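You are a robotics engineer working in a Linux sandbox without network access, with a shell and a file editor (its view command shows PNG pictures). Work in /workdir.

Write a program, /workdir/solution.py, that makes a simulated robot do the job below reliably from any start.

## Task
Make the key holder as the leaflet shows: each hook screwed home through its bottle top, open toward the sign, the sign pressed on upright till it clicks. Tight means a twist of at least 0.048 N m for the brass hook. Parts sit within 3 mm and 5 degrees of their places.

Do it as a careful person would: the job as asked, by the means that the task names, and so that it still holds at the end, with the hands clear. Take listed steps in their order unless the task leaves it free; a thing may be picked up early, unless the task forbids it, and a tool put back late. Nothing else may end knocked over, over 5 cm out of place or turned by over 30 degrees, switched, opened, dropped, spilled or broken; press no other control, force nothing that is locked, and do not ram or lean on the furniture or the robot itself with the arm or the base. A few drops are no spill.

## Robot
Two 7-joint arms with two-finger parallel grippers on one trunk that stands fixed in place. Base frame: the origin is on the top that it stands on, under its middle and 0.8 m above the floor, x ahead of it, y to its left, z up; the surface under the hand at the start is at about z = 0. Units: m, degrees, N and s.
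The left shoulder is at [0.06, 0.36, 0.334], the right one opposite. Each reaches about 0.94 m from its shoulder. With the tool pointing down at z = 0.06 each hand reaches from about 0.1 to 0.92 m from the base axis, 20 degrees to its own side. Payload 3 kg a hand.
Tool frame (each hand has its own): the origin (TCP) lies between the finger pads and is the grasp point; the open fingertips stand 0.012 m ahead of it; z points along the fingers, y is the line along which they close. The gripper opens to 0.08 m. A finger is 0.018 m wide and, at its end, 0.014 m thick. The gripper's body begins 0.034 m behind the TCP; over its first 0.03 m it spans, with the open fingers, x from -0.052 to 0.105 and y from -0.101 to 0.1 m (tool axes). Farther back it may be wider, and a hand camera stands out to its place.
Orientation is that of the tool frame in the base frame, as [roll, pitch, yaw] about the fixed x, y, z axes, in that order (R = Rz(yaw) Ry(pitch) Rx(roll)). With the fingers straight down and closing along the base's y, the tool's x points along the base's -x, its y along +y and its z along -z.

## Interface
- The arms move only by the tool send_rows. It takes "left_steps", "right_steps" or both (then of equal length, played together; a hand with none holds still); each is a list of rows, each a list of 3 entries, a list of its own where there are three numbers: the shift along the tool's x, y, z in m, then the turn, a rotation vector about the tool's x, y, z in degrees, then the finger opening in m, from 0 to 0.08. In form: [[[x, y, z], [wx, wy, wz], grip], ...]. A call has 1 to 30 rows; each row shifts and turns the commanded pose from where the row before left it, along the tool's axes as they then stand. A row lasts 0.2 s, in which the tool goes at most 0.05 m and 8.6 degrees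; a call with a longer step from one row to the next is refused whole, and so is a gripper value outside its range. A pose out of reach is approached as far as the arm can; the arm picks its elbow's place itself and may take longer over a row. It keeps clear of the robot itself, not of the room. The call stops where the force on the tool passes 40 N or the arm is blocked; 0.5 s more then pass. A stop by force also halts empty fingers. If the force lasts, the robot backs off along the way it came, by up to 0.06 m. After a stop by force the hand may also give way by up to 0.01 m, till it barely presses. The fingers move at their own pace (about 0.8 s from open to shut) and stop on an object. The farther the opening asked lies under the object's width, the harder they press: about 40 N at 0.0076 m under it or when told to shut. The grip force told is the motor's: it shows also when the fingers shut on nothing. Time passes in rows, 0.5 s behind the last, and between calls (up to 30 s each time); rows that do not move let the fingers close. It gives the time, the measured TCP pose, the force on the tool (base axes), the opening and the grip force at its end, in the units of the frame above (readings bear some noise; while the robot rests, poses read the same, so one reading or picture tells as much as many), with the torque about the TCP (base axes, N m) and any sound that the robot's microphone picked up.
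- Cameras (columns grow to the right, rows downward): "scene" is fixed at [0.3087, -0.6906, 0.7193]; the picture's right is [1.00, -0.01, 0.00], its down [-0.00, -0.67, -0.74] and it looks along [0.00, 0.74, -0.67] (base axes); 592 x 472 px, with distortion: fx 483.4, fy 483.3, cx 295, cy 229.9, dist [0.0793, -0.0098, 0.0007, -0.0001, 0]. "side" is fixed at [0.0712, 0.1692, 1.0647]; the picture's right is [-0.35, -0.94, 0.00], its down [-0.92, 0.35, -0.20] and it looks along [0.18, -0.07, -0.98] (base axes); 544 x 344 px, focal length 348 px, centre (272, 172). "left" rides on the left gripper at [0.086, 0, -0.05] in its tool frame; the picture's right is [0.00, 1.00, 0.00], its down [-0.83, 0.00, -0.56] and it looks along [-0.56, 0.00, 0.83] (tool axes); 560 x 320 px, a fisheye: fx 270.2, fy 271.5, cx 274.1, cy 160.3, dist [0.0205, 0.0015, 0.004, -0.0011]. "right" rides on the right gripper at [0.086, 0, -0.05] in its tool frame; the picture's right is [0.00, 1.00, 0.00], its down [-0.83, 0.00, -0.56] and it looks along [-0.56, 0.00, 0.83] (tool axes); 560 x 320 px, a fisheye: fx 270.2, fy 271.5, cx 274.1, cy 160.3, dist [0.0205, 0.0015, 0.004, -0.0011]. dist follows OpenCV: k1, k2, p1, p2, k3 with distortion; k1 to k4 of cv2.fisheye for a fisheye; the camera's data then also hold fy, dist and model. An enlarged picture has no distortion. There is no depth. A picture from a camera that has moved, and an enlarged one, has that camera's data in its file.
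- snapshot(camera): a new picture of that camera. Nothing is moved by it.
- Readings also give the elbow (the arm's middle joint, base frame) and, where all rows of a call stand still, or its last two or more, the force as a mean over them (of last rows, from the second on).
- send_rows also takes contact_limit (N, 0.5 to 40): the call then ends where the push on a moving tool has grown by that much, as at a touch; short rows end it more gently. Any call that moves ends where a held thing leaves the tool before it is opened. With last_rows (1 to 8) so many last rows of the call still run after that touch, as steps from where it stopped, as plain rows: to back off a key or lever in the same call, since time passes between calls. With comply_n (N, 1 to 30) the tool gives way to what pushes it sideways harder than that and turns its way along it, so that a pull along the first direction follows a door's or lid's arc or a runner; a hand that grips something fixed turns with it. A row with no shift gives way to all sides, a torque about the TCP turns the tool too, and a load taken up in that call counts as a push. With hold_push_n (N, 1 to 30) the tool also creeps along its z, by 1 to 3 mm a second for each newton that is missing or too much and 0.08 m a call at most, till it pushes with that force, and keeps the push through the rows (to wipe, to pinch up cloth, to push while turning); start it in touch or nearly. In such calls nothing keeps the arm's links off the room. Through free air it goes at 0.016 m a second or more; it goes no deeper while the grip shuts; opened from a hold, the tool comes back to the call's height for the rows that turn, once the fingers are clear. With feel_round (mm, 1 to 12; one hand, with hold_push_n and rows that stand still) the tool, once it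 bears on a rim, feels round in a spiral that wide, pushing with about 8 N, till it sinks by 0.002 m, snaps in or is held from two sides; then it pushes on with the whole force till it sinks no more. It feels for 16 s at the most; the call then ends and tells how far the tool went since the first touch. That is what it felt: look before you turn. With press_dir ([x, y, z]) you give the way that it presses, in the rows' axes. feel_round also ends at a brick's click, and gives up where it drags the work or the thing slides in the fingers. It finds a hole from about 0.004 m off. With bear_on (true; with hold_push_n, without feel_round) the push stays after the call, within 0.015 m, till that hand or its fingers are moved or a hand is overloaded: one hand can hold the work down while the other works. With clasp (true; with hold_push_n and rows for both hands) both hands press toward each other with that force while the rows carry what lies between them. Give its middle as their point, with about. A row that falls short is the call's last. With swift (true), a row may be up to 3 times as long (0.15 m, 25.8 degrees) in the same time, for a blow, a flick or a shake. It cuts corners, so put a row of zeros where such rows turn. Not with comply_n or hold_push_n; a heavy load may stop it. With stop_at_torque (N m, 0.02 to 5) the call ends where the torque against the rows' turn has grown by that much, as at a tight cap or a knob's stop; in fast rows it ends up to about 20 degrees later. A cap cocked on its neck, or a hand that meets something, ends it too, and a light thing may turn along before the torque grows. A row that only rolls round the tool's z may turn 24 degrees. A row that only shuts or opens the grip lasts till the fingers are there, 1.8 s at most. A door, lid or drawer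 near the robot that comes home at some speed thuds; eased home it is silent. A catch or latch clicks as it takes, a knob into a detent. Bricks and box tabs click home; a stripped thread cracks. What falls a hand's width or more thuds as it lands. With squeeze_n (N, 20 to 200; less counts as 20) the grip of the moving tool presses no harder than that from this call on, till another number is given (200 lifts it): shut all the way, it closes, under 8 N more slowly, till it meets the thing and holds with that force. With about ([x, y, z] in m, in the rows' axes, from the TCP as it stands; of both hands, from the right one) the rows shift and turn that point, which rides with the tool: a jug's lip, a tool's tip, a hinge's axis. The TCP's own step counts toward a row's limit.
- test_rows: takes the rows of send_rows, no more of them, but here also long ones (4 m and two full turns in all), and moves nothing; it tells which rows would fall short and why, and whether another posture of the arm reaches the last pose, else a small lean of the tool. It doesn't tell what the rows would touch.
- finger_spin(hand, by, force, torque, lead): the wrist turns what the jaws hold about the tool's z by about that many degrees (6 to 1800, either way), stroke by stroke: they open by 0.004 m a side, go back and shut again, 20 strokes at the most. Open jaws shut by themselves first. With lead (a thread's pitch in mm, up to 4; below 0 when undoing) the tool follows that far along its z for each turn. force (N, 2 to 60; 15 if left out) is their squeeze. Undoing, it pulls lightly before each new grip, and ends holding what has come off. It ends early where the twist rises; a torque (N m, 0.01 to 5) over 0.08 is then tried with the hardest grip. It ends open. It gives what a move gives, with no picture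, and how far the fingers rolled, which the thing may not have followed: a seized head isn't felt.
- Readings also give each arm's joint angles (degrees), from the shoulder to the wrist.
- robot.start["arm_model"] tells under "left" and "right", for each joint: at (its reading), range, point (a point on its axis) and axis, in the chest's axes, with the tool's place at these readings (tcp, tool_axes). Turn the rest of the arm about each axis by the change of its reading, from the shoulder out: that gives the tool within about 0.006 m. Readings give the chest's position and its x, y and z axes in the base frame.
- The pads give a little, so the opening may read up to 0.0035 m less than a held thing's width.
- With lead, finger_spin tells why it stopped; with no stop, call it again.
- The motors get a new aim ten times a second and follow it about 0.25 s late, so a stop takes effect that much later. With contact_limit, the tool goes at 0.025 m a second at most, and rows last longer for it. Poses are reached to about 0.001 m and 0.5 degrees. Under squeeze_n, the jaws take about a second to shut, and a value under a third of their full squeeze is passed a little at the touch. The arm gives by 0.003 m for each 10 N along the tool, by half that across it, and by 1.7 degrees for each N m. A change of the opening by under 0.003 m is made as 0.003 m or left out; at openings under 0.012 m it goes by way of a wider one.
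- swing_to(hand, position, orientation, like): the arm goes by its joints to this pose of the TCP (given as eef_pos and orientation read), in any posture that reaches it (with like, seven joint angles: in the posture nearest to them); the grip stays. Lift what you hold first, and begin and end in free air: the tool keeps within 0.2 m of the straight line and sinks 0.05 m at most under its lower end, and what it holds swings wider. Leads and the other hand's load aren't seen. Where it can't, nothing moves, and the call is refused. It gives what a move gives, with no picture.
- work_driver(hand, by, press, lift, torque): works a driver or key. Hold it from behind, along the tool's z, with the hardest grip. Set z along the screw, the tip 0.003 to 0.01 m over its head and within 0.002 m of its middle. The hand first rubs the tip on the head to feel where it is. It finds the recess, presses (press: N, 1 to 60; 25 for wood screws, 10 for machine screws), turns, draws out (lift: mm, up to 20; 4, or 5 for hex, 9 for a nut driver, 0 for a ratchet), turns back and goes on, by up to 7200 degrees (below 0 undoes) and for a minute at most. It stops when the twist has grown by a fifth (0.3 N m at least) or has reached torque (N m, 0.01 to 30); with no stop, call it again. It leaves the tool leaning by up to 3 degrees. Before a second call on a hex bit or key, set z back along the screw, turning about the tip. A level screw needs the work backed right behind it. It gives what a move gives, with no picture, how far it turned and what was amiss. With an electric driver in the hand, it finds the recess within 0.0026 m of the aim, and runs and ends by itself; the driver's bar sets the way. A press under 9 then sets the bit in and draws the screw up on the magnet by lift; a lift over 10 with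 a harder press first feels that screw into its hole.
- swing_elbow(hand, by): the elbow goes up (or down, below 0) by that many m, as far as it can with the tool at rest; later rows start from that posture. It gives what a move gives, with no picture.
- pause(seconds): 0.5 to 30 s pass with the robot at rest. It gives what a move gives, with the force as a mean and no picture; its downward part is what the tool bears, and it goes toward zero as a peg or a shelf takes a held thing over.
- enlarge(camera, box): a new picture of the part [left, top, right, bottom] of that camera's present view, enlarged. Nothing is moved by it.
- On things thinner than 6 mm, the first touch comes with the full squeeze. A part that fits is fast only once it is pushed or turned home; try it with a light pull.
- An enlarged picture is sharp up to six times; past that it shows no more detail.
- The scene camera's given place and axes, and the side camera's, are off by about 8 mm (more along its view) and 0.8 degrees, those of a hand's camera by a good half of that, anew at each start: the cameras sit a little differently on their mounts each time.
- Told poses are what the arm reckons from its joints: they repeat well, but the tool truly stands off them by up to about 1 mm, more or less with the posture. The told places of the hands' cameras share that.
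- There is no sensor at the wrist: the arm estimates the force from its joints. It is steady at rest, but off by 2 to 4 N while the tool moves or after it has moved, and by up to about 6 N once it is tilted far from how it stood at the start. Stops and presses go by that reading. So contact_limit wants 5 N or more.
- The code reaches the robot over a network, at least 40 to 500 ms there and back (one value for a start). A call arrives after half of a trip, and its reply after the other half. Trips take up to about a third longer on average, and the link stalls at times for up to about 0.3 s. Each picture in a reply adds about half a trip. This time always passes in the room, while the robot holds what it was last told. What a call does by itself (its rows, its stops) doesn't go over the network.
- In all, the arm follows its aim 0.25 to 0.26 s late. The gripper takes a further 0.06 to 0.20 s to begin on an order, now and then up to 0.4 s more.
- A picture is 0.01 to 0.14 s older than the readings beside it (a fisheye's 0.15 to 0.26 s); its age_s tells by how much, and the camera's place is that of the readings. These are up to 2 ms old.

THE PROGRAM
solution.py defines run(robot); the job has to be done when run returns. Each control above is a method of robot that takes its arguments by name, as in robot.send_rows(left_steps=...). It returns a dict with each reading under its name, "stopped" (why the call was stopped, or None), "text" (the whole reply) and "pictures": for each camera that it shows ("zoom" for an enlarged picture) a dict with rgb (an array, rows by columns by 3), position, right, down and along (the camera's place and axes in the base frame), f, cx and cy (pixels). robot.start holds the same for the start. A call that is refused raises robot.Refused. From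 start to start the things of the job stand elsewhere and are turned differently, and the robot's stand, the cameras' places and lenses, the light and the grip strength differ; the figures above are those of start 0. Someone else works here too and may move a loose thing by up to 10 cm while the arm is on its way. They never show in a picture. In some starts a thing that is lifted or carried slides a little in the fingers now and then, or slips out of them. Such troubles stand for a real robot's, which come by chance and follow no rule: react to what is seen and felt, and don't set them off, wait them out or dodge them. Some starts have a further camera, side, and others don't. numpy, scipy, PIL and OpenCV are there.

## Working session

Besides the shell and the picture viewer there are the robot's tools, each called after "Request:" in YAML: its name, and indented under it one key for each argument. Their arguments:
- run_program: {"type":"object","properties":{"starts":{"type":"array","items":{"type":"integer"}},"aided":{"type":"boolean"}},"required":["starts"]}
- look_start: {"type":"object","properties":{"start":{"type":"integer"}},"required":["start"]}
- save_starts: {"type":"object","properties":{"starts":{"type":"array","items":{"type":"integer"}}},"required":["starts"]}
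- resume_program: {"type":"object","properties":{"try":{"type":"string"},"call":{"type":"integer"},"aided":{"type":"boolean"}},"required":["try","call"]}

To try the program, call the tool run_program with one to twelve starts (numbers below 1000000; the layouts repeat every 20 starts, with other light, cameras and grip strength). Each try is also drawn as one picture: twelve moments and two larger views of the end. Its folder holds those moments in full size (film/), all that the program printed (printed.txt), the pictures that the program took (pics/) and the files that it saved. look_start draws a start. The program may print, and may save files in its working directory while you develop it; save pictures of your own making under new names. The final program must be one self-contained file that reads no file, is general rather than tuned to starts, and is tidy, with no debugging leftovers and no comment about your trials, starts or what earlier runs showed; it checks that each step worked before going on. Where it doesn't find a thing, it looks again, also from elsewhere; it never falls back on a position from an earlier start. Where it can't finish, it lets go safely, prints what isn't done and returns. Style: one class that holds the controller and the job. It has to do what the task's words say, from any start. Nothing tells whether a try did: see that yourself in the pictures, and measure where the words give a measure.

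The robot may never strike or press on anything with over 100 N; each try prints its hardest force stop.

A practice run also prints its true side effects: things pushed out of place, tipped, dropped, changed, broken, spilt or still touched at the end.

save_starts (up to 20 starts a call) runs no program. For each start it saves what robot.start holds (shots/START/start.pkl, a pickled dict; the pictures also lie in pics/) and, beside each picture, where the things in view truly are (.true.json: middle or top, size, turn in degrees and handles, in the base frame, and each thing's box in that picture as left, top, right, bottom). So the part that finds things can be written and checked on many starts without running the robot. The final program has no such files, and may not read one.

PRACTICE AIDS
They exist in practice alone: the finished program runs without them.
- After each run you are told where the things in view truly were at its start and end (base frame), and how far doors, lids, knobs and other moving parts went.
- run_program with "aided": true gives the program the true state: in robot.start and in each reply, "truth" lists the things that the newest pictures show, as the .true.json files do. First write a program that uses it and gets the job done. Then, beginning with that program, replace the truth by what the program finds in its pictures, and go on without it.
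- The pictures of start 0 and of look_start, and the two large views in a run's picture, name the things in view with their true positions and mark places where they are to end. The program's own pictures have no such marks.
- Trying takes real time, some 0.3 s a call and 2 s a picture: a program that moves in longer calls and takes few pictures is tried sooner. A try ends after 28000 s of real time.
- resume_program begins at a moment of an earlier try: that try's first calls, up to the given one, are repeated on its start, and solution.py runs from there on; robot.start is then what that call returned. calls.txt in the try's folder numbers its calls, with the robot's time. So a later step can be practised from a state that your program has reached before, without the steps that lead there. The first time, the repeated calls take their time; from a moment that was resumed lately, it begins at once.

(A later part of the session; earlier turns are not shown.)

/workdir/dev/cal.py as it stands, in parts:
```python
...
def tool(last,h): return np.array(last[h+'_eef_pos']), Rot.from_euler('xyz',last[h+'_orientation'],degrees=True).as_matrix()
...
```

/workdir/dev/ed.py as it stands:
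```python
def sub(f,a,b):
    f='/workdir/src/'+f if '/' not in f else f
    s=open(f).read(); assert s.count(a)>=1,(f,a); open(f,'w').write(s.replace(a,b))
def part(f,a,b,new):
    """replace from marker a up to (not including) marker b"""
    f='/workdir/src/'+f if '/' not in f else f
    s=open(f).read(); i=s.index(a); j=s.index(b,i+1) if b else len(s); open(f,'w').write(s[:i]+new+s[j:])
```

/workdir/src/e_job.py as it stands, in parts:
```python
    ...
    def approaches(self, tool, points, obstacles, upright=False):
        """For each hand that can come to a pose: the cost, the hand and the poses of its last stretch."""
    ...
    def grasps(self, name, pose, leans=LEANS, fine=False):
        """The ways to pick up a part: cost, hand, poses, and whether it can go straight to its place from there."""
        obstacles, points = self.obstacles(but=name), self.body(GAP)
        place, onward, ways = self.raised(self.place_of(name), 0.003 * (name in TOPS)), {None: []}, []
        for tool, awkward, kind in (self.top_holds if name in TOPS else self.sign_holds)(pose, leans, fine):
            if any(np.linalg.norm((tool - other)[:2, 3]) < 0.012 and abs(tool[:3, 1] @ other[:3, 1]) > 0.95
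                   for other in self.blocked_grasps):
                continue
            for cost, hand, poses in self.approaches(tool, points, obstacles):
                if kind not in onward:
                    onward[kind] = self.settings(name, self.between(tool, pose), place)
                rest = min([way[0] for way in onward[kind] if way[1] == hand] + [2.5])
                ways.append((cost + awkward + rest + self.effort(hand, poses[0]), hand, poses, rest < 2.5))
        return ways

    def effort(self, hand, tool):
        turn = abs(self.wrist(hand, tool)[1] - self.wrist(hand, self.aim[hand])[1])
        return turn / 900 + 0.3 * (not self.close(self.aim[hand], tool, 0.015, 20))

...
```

```bash
cd /workdir && python3 - <<'E'
import sys; sys.path.insert(0,'dev')
from ed import *
sub('e_job.py','''            if any(np.linalg.norm((tool - other)[:2, 3]) < 0.012 and abs(tool[:3, 1] @ other[:3, 1]) > 0.95
                   for other in self.blocked_grasps):
                continue
            for cost, hand, poses in self.approaches(tool, points, obstacles):
''','''            blocked = sum(np.linalg.norm((tool - other)[:2, 3]) < 0.012 and abs(tool[:3, 1] @ other[:3, 1]) > 0.95
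                          for other in self.blocked_grasps)
            for cost, hand, poses in self.approaches(tool, points, obstacles) if blocked < 3 else []:
''')
sub('e_job.py','''                ways.append((cost + awkward + rest + self.effort(hand, poses[0]), hand, poses, rest < 2.5))
''','''                ways.append((cost + awkward + 3 * blocked + rest + self.effort(hand, poses[0]),
                             hand, poses, rest < 2.5))
''')
E
cat dev/wrap.py | head -120; python3 dev/tools.py "VERBOSE=0; HOOKS=[]"; tail -5 solution.py
```

```text
# ---------------- dev wrapper (not part of the final file) ----------------
import pickle, time, traceback
_Base = KeyHolder
np.set_printoptions(suppress=True)
class Dev(_Base):
    n = 0
    truth = {}; told = 0
    def log(s, *a):
        t = ' '.join(['[%.0f]' % s.reading['clock']] + [str(x) for x in a])
        for x, y in (("{'stop_at_torque': 0.3}", 'T'), ("{'contact_limit': 8}", 'C'), ('array', ''), ('np.float64', ''), ('stopped in row', 'STOP')): t = t.replace(x, y)
        open('log.txt', 'a').write(t.split(' hand): the force on the tool changed')[0].split(' hand): the torque grew')[0] + '\n')
        if ('TROUBLE' in t or 'MOVED' in t) and Dev.told < 6: Dev.told += 1; print(t[:160], flush=True)
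    def keep(s, kind, picture, **kw):
        Dev.n += 1
        pic = {k: v for k, v in picture.items() if k != 'rgb'}
        pic['png'] = cv2.imencode('.png', picture['rgb'])[1]
        pickle.dump(dict(kind=kind, pic=pic, hand=s.hand, width=s.width(), plaque=s.plaque, parts=dict(s.parts), held=s.held,
                         done=set(s.done), err=s.mount_error[s.hand], truth=s.reading.get('truth'), **kw), open('d%03d_%s.pkl' % (Dev.n, kind), 'wb'))
        return Dev.n
    def true(s, name, near=None):
        key = {'sign': 'white sign'}.get(name, 'drilled %s top' % name if name in TOPS else 'hook' if 'hook' in name else name)
        c = [t for t in s.reading.get('truth') or [] if key in t['name'] and 'centre' in t]
        if near is not None: c.sort(key=lambda t: np.linalg.norm(np.array(t['centre'][:2]) - near[:2]))
        return c[0] if c else None
    def cmp(s, name, pose):
        if pose is None: return 'NONE truth %s' % ((s.true(name) or {}).get('centre'),)
        c = s.carry(pose, (0, 0, 0.006 if name in TOPS else 0.007)); t = s.true(name)
        out = '%s tilt %.1f' % (np.round(c * 1e3, 1), s.tilt_of(pose)) + (' yaw %.1f' % s.heading_of(pose) if name == 'sign' else '')
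        if t: out += ' err %s ttilt %s' % (np.round((c - t['centre']) * 1e3, 1), t['tilt']) + (' tyaw %s' % t['yaw'] if name == 'sign' else '')
        return out
    def photo(s, points=None):
        a = s.measured(s.hand); p = super().photo(points); d = np.linalg.norm((p['tool'] - a)[:3, 3])
        if d > 0.0005: s.log('  drift at photo %.1f mm' % (d * 1e3))
        return p
    def fit(s, *a, **k):
        r = super().fit(*a, **k); s.share = r[1]; return r
    def fit_top(s, picture, colour, *a, **k):
        s.share = -1; r = super().fit_top(picture, colour, *a, **k); n = s.keep('top', picture, colour=colour, args=a, kw=k, res=r)
        s.log(' #%d top' % n, colour, 'held' if s.held else '', s.cmp(colour, r), 'share %.2f' % s.share,
              ('slid %s' % np.round(s.between(a[0], r)[:3, 3] * 1e3, 1)) if s.held and r is not None else ''); return r
    def fit_seat(s, picture, colour):
        r = super().fit_seat(picture, colour); s.keep('seat', picture, colour=colour, res=r)
        s.log('  seat', None if r is None else np.round((r - s.seat(colour))[:3, 3] * 1e3, 1), 'share %.2f' % s.share); return r
    def fit_sign(s, picture, *a):
        s.share = -1; r = super().fit_sign(picture, *a); n = s.keep('sign', picture, args=a, res=r)
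        s.log(' #%d sign' % n, 'held' if s.held else '', s.cmp('sign', r), 'share %.2f' % s.share); return r
    def fit_pegs(s, picture):
        r = super().fit_pegs(picture); n = s.keep('pegs', picture, res=r)
        s.log(' #%d pegs' % n, None if r is None else (np.round((r - s.sign_place())[:3, 3] * 1e3, 1), round(s.heading_of(r), 2))); return r
    def notice(s, picture, names):
        b = dict(s.parts); s.keep('wide', picture); r = super().notice(picture, names)
        ch = [n for n in s.parts if n not in b or s.parts[n] is not b[n]]
        for n in ch: s.log('  noticed', n, s.cmp(n, s.parts[n]))
        return r
    def calibrate(s, o):
        super().calibrate(o); e = s.mount_error[s.hand]; t = s.true('plaque')
        s.log('cal', s.hand, np.round(e[:3, 3] * 1e3, 1), np.round(s.turn_of(e), 2), 'plaque', np.round(s.plaque[:3, 3] * 1e3, 1), round(s.heading_of(s.plaque), 2))
    def first_in_reach(s, options):
        s.refused = []; r = super().first_in_reach(options)
        if s.refused or r is None: s.log('  refused %d of %d' % (len(s.refused), len(options)), s.refused[:2], 'FAILED' if r is None else '')
        return r
    def reaches(s, poses):
        ok = super().reaches(poses)
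        if not ok: s.refused.append('%s %s t%.0f %s' % (s.hand[0], np.round(poses[-1][:3, 3], 3), s.tilt_of(poses[-1]), np.round(s.wrist(s.hand, poses[-1]), 2)))
        return ok
    def send(s, rows, **o):
        goal = s.aim[s.hand]
        for a, b, _ in rows: goal = goal @ s.pose(a, b)
        try: return super().send(rows, **o)
        finally:
            r = s.reading; m = s.measured(s.hand); h = s.hand
            ex = [l for l in r['text'].split('\n') if not l.startswith(('left_', 'right_', 'chest', 'clock', 'left joints', 'right joints'))]
            if VERBOSE or r['stopped'] or 'out of reach' in r['text'] or 'heard' in r['text'] or 'contact_limit' in o or 'stop_at_torque' in o:
                s.log('   ', h[0], len(rows), o or '', 'at', np.round(m[:3, 3] * 1e3, 1), 'off', np.round((m - goal)[:3, 3] * 1e3, 1), 'F', r[h + '_wrist_force'], 'w', r[h + '_width'], 'Tz', r[h + '_torque'][2], 'hd %.1f' % s.heading_of(m), ' '.join(ex)[:200])
            s.reading.pop('heard', None); s.watch()
    def attempt(s, step, *a, **k):
        s.dump(); s.log('==', step.__name__, *a, 'call', Counted.calls); r = super().attempt(step, *a, **k); s.log('== ->', r); return r
    seen = {}
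    def watch(s):
        for t in s.reading.get('truth') or []:
            if 'centre' in t and ('drilled' in t['name'] or 'sign' in t['name']):
                n = t['name'].split()[1]; c = np.array(t['centre']); b = Dev.seen.get(n); Dev.seen[n] = c
                if s.held and s.held[0] == n: Dev.seen[n] = None
                elif b is not None and np.linalg.norm(c - b) > 0.004: s.log('  MOVED', n, b, c, t['tilt'])
    def dump(s):
        st = {k: v for k, v in s.__dict__.items() if k not in ('robot', 'survey')}; st['calls'] = Counted.calls
        st['reading'] = {k: v for k, v in s.reading.items() if k not in ('pictures', 'arm_model')}
        st['lens'] = {h: {**l, 'rgb': np.zeros_like(l['rgb'])} for h, l in s.lens.items()}
        pickle.dump(st, open('s%04d.pkl' % Counted.calls, 'wb'))
    def put_down(s): s.log(' put down'); return super().put_down()
    def slide_free(s, n): s.log(' slide free', n); return super().slide_free(n)
    def search(s, n): s.log(' search', n); return super().search(n)
    def pick_up(s, n, *a):
        super().pick_up(n, *a)
        s.log(' picked', n, s.hand, 'tilt %.0f lean %.0f' % (s.tilt_of(s.aim[s.hand]), s.tilt_of(s.held[1])), 'heading %.0f' % s.heading_of(s.aim[s.hand]), 'w', s.width())
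    def note(s, t):
        s.log('TROUBLE', repr(t))
        if not isinstance(t, RuntimeError): s.log(traceback.format_exc())
    def fit_hook(s, picture, guess, moves, slack, sunk=False):
        s.share = -1; r = super().fit_hook(picture, guess, moves, slack, sunk); n = s.keep('hook', picture, args=(guess, moves, slack, sunk), res=r)
        t = s.true('x hook', guess[:3, 3]); d = None if r is None else s.between(guess, r)
        s.log(' #%d hook' % n, 'held' if s.held else '', None if r is None else (np.round(d[:3, 3] * 1e3, 1), np.round(s.turn_of(d), 1), 'tip', np.round(s.carry(r, HOOK_TIP) * 1e3, 1), 'yaw %.1f' % s.heading_of(r)), 'share %.2f' % s.share, t and (t['centre'], t['yaw'], t['tilt'])); return r
    def trace_hook(s, name, pictures, poses, spread):
        r, score = super().trace_hook(name, pictures, poses, spread)
        ns = [s.keep('trace', p, name=name, res=r, score=score, guess=poses[0]) for p in pictures]
        c = s.carry(r, (0, 0, -0.047)); T = sorted([t for t in s.reading.get('truth') or [] if 'hook' in t['name'] and 'centre' in t], key=lambda t: np.linalg.norm(t['centre'] - c))
        s.log(' #%s trace' % ns, np.round(c * 1e3, 1), 'tilt %.0f' % np.degrees(np.arccos(r[2, 2])), 'score %.2f' % score, T and (T[0]['centre'], T[0]['tilt']),
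              '' if len(poses) > 1 else ('moved', np.round(s.between(poses[0], r)[:3, 3] * 1e3), np.round(s.turn_of(s.between(poses[0], r)))))
        return r, score
    def take_hook(s, name, grip):
        super().take_hook(name, grip); h = s.held[1]
        s.log(' took', name, s.hand, 'tool tilt %.0f hd %.0f' % (s.tilt_of(grip), s.heading_of(grip)), 'tcp in hook', np.round(np.linalg.inv(h)[:3, 3] * 1e3), 'rel %.0f' % s.tilt_of(h), 'w', s.width())
    def rack_hole(s, p, c):
        r = super().rack_hole(p, c); s.log('  rack hole', np.round((r - s.rack_place(c)[:3, 3])[:2] * 1e3, 1)); return r
    def set_opening(s, o, **kw):
        super().set_opening(o, **kw)
        if o == 0 and kw.get('squeeze_n') == 40:
            s.log('   shut w', s.width())
            if s.width() < 0.0025 and s.measured(s.hand)[2, 3] < 0.07 and globals().get('SHOW'): s.keep('shut', s.photo(s.carry(s.measured(s.hand), s.ring(0.035, 0.01, 8))))
    def tried(s, step, *a):
        k.__dict__.setdefault('held_aside', None); k.__dict__.setdefault('refusals', []); k.__dict__.setdefault('blocked_grasps', []); k.reading.update(robot.start); k.survey = lambda: True
    else:
        k = Dev(robot)
    if 'SCRIPT' in globals(): return SCRIPT(k)
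    k.run()
```

Request:
run_program:
  starts: [76,96,91,72]
  aided: true

```text
start 76: the program ran to its end; ended at 419 s after 201 calls; force stops 0; side effects: none; picture: runs/038_start76/film.png
truly, at the start (base frame, m): drilled red top middle [0.434, 0.368, 0.012], turned -177.0 degrees; drilled orange top middle [0.187, 0.043, 0.015], turned 81.0 degrees; drilled yellow top middle [0.202, 0.1, 0.015], turned 160.0 degrees; drilled green top middle [0.196, 0.365, 0.013], turned -147.0 degrees; drilled blue top middle [0.261, 0.316, 0.015], turned 46.0 degrees; brass hook middle [0.425, 0.16, 0.061], turned -90.0 degrees; brass hook middle [0.425, 0.085, 0.061], turned -90.0 degrees; brass hook middle [0.425, 0.01, 0.061], turned -90.0 degrees; brass hook middle [0.425, -0.065, 0.061], turned -90.0 degrees; brass hook middle [0.425, -0.14, 0.061], turned -90.0 degrees; white sign middle [0.323, -0.292, 0.016], turned -151.0 degrees; key holder leaflet middle [0.688, 0.096, 0.133], turned -75.0 degrees; wooden hanger middle [0.668, 0.649, 0.006], turned -88.0 degrees; key holder board middle [0.33, 0.01, 0.017], turned -90.0 degrees; silver top board middle [0.36, 0.645, 0.024], turned -89.0 degrees; orange spray button middle [0.77, -0.47, 0.19], slid to -0.0 (shut 0.0, open 0.003)
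truly, at the end (base frame, m): drilled red top middle [0.274, 0.161, 0.029], turned 146.0 degrees; drilled orange top middle [0.273, 0.086, 0.029], turned 96.0 degrees; drilled yellow top middle [0.273, 0.01, 0.029], turned 144.0 degrees; drilled green top middle [0.272, -0.065, 0.029], turned -100.0 degrees; drilled blue top middle [0.273, -0.14, 0.029], turned 14.0 degrees; brass hook middle [0.425, 0.16, 0.061], turned -90.0 degrees; brass hook middle [0.425, 0.085, 0.061], turned -90.0 degrees; brass hook middle [0.425, 0.01, 0.061], turned -90.0 degrees; brass hook middle [0.425, -0.065, 0.061], turned -90.0 degrees; brass hook middle [0.425, -0.14, 0.061], turned -90.0 degrees; white sign middle [0.327, 0.01, 0.034], turned -90.0 degrees; bit holder middle [0.57, -0.551, 0.189], turned to 0.0 degrees (shut 0.0, open 360.0); direction switch middle [0.483, -0.509, 0.16], slid to 0.0 (shut 0.0, open 0.008); cordless screwdriver middle [0.488, -0.507, 0.13], turned -28.0 degrees; silver top board middle [0.36, 0.645, 0.024], turned -89.0 degrees; battery pack middle [0.487, -0.507, 0.03], turned -28.0 degrees
truly, parts that move: orange spray button slides from 0 (shut) to 3 (open) mm: -0 at the start, -0 to -0 on the way, -0 at the end; bit holder turns from 0 (shut) to 360 (open) degrees: 0 at the start, 0 to 0 on the way, 0 at the end; direction switch slides from 0 (shut) to 8 (open) mm: 0 at the start, 0 to 0 on the way, 0 at the end; screwdriver trigger slides from 0 (shut) to 8 (open) mm: -0 at the start, -0 to -0 on the way, -0 at the end
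[70]   MOVED red [0.434 0.368 0.012] [0.438 0.426 0.006] 0
The key holder is made.

start 96: the program ran to its end; ended at 349 s after 209 calls; force stops 0; side effects: none; picture: runs/038_start96/film.png
truly, at the start (base frame, m): drilled red top middle [0.434, 0.368, 0.012], turned -177.0 degrees; drilled orange top middle [0.187, 0.043, 0.015], turned 81.0 degrees; drilled yellow top middle [0.202, 0.1, 0.015], turned 160.0 degrees; drilled green top middle [0.196, 0.365, 0.013], turned -147.0 degrees; drilled blue top middle [0.261, 0.316, 0.015], turned 46.0 degrees; brass hook middle [0.425, 0.16, 0.061], turned -90.0 degrees; brass hook middle [0.425, 0.085, 0.061], turned -90.0 degrees; brass hook middle [0.425, 0.01, 0.061], turned -90.0 degrees; brass hook middle [0.425, -0.065, 0.061], turned -90.0 degrees; brass hook middle [0.425, -0.14, 0.061], turned -90.0 degrees; white sign middle [0.323, -0.292, 0.016], turned -151.0 degrees; key holder leaflet middle [0.688, 0.096, 0.133], turned -75.0 degrees; key holder board middle [0.33, 0.01, 0.017], turned -90.0 degrees; wooden hanger middle [0.668, 0.649, 0.006], turned -88.0 degrees; teal plaque middle [0.295, 0.01, 0.022], turned -90.0 degrees; silver top board middle [0.36, 0.645, 0.024], turned -89.0 degrees
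truly, at the end (base frame, m): drilled red top middle [0.274, 0.159, 0.029], turned -116.0 degrees; drilled orange top middle [0.274, 0.084, 0.029], turned 65.0 degrees; drilled yellow top middle [0.274, 0.009, 0.029], turned 145.0 degrees; drilled green top middle [0.273, -0.066, 0.029], turned -126.0 degrees; drilled blue top middle [0.273, -0.14, 0.029], turned 16.0 degrees; brass hook middle [0.425, 0.16, 0.061], turned -90.0 degrees; brass hook middle [0.425, 0.085, 0.061], turned -90.0 degrees; brass hook middle [0.425, 0.01, 0.061], turned -90.0 degrees; brass hook middle [0.425, -0.065, 0.061], turned -90.0 degrees; brass hook middle [0.425, -0.14, 0.061], turned -90.0 degrees; white sign middle [0.327, 0.01, 0.034], turned -90.0 degrees; bit holder middle [0.57, -0.551, 0.189], turned to 0.0 degrees (shut 0.0, open 360.0); direction switch middle [0.483, -0.509, 0.16], slid to 0.0 (shut 0.0, open 0.008); cordless screwdriver middle [0.488, -0.507, 0.13], turned -28.0 degrees; screwdriver trigger middle [0.498, -0.512, 0.14], slid to -0.0 (shut 0.0, open 0.008); silver top board middle [0.36, 0.645, 0.024], turned -89.0 degrees
truly, parts that move: direction switch slides from 0 (shut) to 8 (open) mm: 0 at the start, 0 to 0 on the way, 0 at the end; screwdriver trigger slides from 0 (shut) to 8 (open) mm: -0 at the start, -0 to -0 on the way, -0 at the end; bit holder turns from 0 (shut) to 360 (open) degrees: 0 at the start, 0 to 0 on the way, 0 at the end
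The key holder is made.

start 91: the program ran to its end; ended at 471 s after 234 calls; force stops 0; side effects: none; picture: runs/038_start91/film.png
truly, at the start (base frame, m): drilled red top middle [0.308, 0.219, 0.015], turned -88.0 degrees; drilled orange top middle [0.397, 0.212, 0.015], turned -74.0 degrees; drilled yellow top middle [0.284, 0.319, 0.011], turned -94.0 degrees; drilled green top middle [0.462, 0.276, 0.015], turned -148.0 degrees; drilled blue top middle [0.339, 0.27, 0.015], turned -134.0 degrees; brass hook middle [0.425, 0.11, 0.061], turned -90.0 degrees; brass hook middle [0.425, 0.035, 0.061], turned -90.0 degrees; brass hook middle [0.425, -0.04, 0.061], turned -90.0 degrees; brass hook middle [0.425, -0.115, 0.061], turned -90.0 degrees; brass hook middle [0.425, -0.19, 0.061], turned -90.0 degrees; white sign middle [0.209, -0.084, 0.016], turned -89.0 degrees; key holder leaflet middle [0.651, 0.139, 0.133], turned -98.0 degrees; silver top board middle [0.36, 0.595, 0.024], turned -88.0 degrees; key holder board middle [0.33, -0.04, 0.017], turned -90.0 degrees; wooden hanger middle [0.668, 0.599, 0.006], turned -88.0 degrees; teal plaque middle [0.295, -0.04, 0.022], turned -90.0 degrees
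truly, at the end (base frame, m): drilled red top middle [0.273, 0.109, 0.029], turned -88.0 degrees; drilled orange top middle [0.273, 0.035, 0.029], turned -74.0 degrees; drilled yellow top middle [0.273, -0.041, 0.029], turned -139.0 degrees; drilled green top middle [0.274, -0.116, 0.029], turned 167.0 degrees; drilled blue top middle [0.273, -0.19, 0.029], turned -179.0 degrees; brass hook middle [0.425, 0.11, 0.061], turned -90.0 degrees; brass hook middle [0.425, 0.035, 0.061], turned -90.0 degrees; brass hook middle [0.425, -0.04, 0.061], turned -90.0 degrees; brass hook middle [0.425, -0.115, 0.061], turned -90.0 degrees; brass hook middle [0.425, -0.19, 0.061], turned -90.0 degrees; white sign middle [0.328, -0.041, 0.034], turned -90.0 degrees; direction switch middle [0.483, -0.559, 0.16], slid to 0.0 (shut 0.0, open 0.008); bit holder middle [0.57, -0.601, 0.189], turned to 0.0 degrees (shut 0.0, open 360.0); cordless screwdriver middle [0.488, -0.557, 0.13], turned -28.0 degrees; silver top board middle [0.36, 0.595, 0.024], turned -88.0 degrees; battery pack middle [0.487, -0.557, 0.03], turned -28.0 degrees
truly, parts that move: orange spray button slides from 0 (shut) to 3 (open) mm: -0 at the start, -0 to -0 on the way, -0 at the end; bit holder turns from 0 (shut) to 360 (open) degrees: 0 at the start, 0 to 0 on the way, 0 at the end; screwdriver trigger slides from 0 (shut) to 8 (open) mm: -0 at the start, -0 to -0 on the way, -0 at the end; direction switch slides from 0 (shut) to 8 (open) mm: 0 at the start, 0 to 0 on the way, 0 at the end
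[252]   MOVED green [0.462 0.276 0.015] [0.434 0.284 0.015] 0
[373]   MOVED sign [ 0.209 -0.084  0.016] [ 0.197 -0.128  0.016] 0
The key holder is made.

start 72: the program ran to its end; ended at 350 s after 228 calls; force stops 0; side effects: none; picture: runs/038_start72/film.png
truly, at the start (base frame, m): drilled red top middle [0.178, 0.154, 0.012], turned 173.0 degrees; drilled orange top middle [0.18, 0.317, 0.013], turned 6.0 degrees; drilled yellow top middle [0.424, 0.321, 0.015], turned 55.0 degrees; drilled green top middle [0.398, 0.243, 0.015], turned 60.0 degrees; drilled blue top middle [0.241, 0.33, 0.015], turned 132.0 degrees; brass hook middle [0.425, 0.16, 0.061], turned -90.0 degrees; brass hook middle [0.425, 0.085, 0.061], turned -90.0 degrees; brass hook middle [0.425, 0.01, 0.061], turned -90.0 degrees; brass hook middle [0.425, -0.065, 0.061], turned -90.0 degrees; brass hook middle [0.425, -0.14, 0.061], turned -90.0 degrees; white sign middle [0.3, -0.349, 0.013], turned -179.0 degrees; key holder leaflet middle [0.614, 0.116, 0.133], turned -90.0 degrees; key holder board middle [0.33, 0.01, 0.017], turned -90.0 degrees; teal plaque middle [0.295, 0.01, 0.022], turned -90.0 degrees
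truly, at the end (base frame, m): drilled red top middle [0.274, 0.16, 0.029], turned 138.0 degrees; drilled orange top middle [0.273, 0.085, 0.029], turned -97.0 degrees; drilled yellow top middle [0.274, 0.01, 0.029], turned -5.0 degrees; drilled green top middle [0.274, -0.065, 0.029], turned 16.0 degrees; drilled blue top middle [0.275, -0.14, 0.029], turned 102.0 degrees; brass hook middle [0.425, 0.16, 0.061], turned -90.0 degrees; brass hook middle [0.425, 0.085, 0.061], turned -90.0 degrees; brass hook middle [0.425, 0.01, 0.061], turned -90.0 degrees; brass hook middle [0.425, -0.065, 0.061], turned -90.0 degrees; brass hook middle [0.425, -0.14, 0.061], turned -90.0 degrees; white sign middle [0.328, 0.01, 0.034], turned -90.0 degrees; bit holder middle [0.57, -0.551, 0.189], turned to 0.0 degrees (shut 0.0, open 360.0); direction switch middle [0.483, -0.509, 0.16], slid to 0.0 (shut 0.0, open 0.008); cordless screwdriver middle [0.488, -0.507, 0.13], turned -28.0 degrees; silver top board middle [0.36, 0.645, 0.024], turned -89.0 degrees; battery pack middle [0.487, -0.507, 0.03], turned -28.0 degrees
truly, parts that move: bit holder turns from 0 (shut) to 360 (open) degrees: 0 at the start, 0 to 0 on the way, 0 at the end; direction switch slides from 0 (shut) to 8 (open) mm: 0 at the start, 0 to 0 on the way, 0 at the end; screwdriver trigger slides from 0 (shut) to 8 (open) mm: -0 at the start, -0 to -0 on the way, -0 at the end
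[260]   MOVED sign [ 0.3   -0.349  0.013] [ 0.284 -0.376  0.007] 0
The key holder is made.
```

```bash
cd /workdir; sed -n 1,24p runs/038_start76/log.txt | cut -c1-190; echo; grep -n "mount_sign" -A14 runs/038_start72/log.txt | cut -c1-190 | head -40; grep -c TROUBLE runs/038_*/log.txt
```

```text
[0] == survey call 0
[28]   noticed red [435.1 367.7  11.3] tilt 30.0 err [ 1.1 -0.3 -0.7] ttilt 27
[28]   noticed orange [191.5  44.4  14.3] tilt 0.0 err [ 4.5  1.4 -0.7] ttilt 0
[28]   noticed yellow [201.2  98.6  14.3] tilt 0.0 err [-0.8 -1.4 -0.7] ttilt 0
[28]   noticed green [195.2 364.5  11.3] tilt 30.0 err [-0.8 -0.5 -1.7] ttilt 34
[28]   noticed blue [260.3 313.4  14.3] tilt 0.0 err [-0.7 -2.6 -0.7] ttilt 0
[28]   noticed sign [ 325.2 -291.2   15.3] tilt 0.0 yaw 30.3 err [ 2.2  0.8 -0.7] ttilt 0 tyaw -151.0
[28] cal left [ 2.1 -3.1  9.1] [-0.53 -0.26  0.13] plaque [295.    9.1  -0.7] 0.28
[55] cal right [ 3.4 -2.1 -0.4] [-0.7   0.47  0.12] plaque [295.    9.7  -0.9] -0.38
[55] == -> True
[55] == seat_top red call 25
[70]   MOVED red [0.434 0.368 0.012] [0.438 0.426 0.006] 0
[70]   noticed red [439.  421.6   5.1] tilt 0.0 err [ 1.  -4.4 -0.9] ttilt 0
[75]  #5 top red  [438.9 424.7   6.3] tilt 0.6 err [ 0.9 -1.3  0.3] ttilt 0 share 1.00 
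[81]  #7 top red  [439.  425.    5.7] tilt 0.2 err [ 1.  -1.  -0.3] ttilt 0 share 0.87 
[92]     l 7 C at [438.6 424.9  16.4] off [-0.3 -0.1 -0.6] F [1.3, -0.5, 1.4] w 0.0378 Tz 0.07 hd 120.0 
[95]  picked red left tilt 0 lean 0 heading 120 w 0.0289
[102]  #8 top red held [273.1 158.7  64.9] tilt 0.4 err [-0.9 -1.3 -1.1] ttilt 0 share 1.00 slid [-0.2 -0.7 -0.8]
[102]   seat [-1.  -1.8 -0.8] share 0.68
[108]     l 9 C at [273.4 159.2  39.4] off [0.4 0.7 1.6] F [1.8, -0.4, 2.3] w 0.0289 Tz 0.02 hd 75.5 STOP 9 (left
[111]  #11 top red  [273.2 159.   28.1] tilt 0.1 err [ 0.2 -1.  -0.9] ttilt 0 share 0.95 
[111] == -> True
[111] == seat_top orange call 54
[118]  #13 top orange  [186.6  41.7  14.2] tilt 0.1 err [-0.4 -1.3 -0.8] ttilt 0 share 0.94 

65:[255] == mount_sign sign call 167
66-[255]   refused 0 of 0 [] FAILED
67-[260]   MOVED sign [ 0.3   -0.349  0.013] [ 0.284 -0.376  0.007] 0
68-[260]  #38 sign  [ 283.4 -376.     7.9] tilt 3.6 yaw 179.0 err [-0.6  0.   0.9] ttilt 0 tyaw 179.0 share 0.81
69-[265]   refused 4 of 40 ['l [ 0.246 -0.375  0.017] t4 [ 0.67 74.58]', 'l [ 0.246 -0.375  0.019] t4 [ 0.67 74.58]'] 
70-[273]  #40 sign  [ 284.2 -375.3    7.3] tilt 0.7 yaw 178.8 err [0.2 0.7 0.3] ttilt 0 tyaw 179.0 share 0.92
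71-[280]     l 7 C at [ 322.1 -376.    16.1] off [0.4 0.  0.1] F [-0.2, -0.6, 0.2] w 0.0384 Tz 0.21 hd 178.6 
72-[281]    shut w 0.0292
73-[282]  picked sign left tilt 1 lean 0 heading 179 w 0.0292
74-[282]  put down
75-[293]     l 10 C at [ 393.  -265.6   25. ] off [ 0.6 -0.5  4.1] F [-1.0, -0.3, -0.5] w 0.0292 Tz -0.02 hd -179.4 STOP 10 (left
76-[296] == -> False
77:[296] == mount_sign sign call 190
78-[302]  #42 sign  [ 353.8 -265.2   15.3] tilt 0.3 yaw -179.3 err [-1.2  0.8 -0.7] ttilt 0 tyaw -179.0 share 0.93
79-[309]     l 7 C at [ 316.1 -266.3   25.8] off [-0.2 -0.6 -0.4] F [-1.5, -0.2, -1.2] w 0.0382 Tz 0.0 hd 0.7 
80-[310]    shut w 0.0292
81-[311]  picked sign left tilt 0 lean 0 heading 1 w 0.0292
82-[315]  #43 sign held [281.5  10.1  84.1] tilt 0.6 yaw -90.1 err [-0.5  0.1 -0.9] ttilt 0 tyaw -90.0 share 0.94
83-[315]  #44 pegs (([0.7, 0.1, 0.3]), (-89.71))
84-[322]     l 12 C at [327.4 -28.3  44.9] off [-0.1  0.1  1.7] F [-2.4, -0.5, 3.9] w 0.0292 Tz -0.07 hd 90.3 
85-[325]  #46 sign  [326.5  10.3  34.7] tilt 0.5 yaw -89.7 err [-1.5  0.3 -0.3] ttilt 0 tyaw -90.0 share 0.94
86-[330]    shut w 0.0
87-[335]     l 7 C at [325.7  10.   54.3] off [-0.4  0.2  4.4] F [-1.0, 0.0, -0.3] w 0.0 Tz 0.07 hd -179.7 STOP 7 (left
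88-[336]     l 2 {'contact_limit': 40} at [325.8   9.9  54.2] off [ 0.1 -0.1  0.9] F [-0.8, 0.5, 1.6] w 0.0 Tz 0.07 hd -179.7 
89-[337]     l 2 {'contact_limit': 40} at [325.8   9.9  54.2] off [ 0.1 -0.1  1.9] F [-0.9, 1.4, 4.6] w 0.0 Tz 0.04 hd -179.7 
90-[338]     l 2 {'contact_limit': 40} at [325.8   9.9  54.1] off [ 0.1 -0.1  2.8] F [-1.4, 2.4, 7.7] w 0.0 Tz 0.06 hd -179.7 
91-[339]     l 2 {'contact_limit': 40} at [325.8   9.9  54.1] off [ 0.1 -0.1  3.8] F [-1.7, 3.1, 10.5] w 0.0 Tz 0.04 hd -179.7 
runs/038_start72/log.txt:0
runs/038_start76/log.txt:0
runs/038_start91/log.txt:0
runs/038_start96/log.txt:0
```

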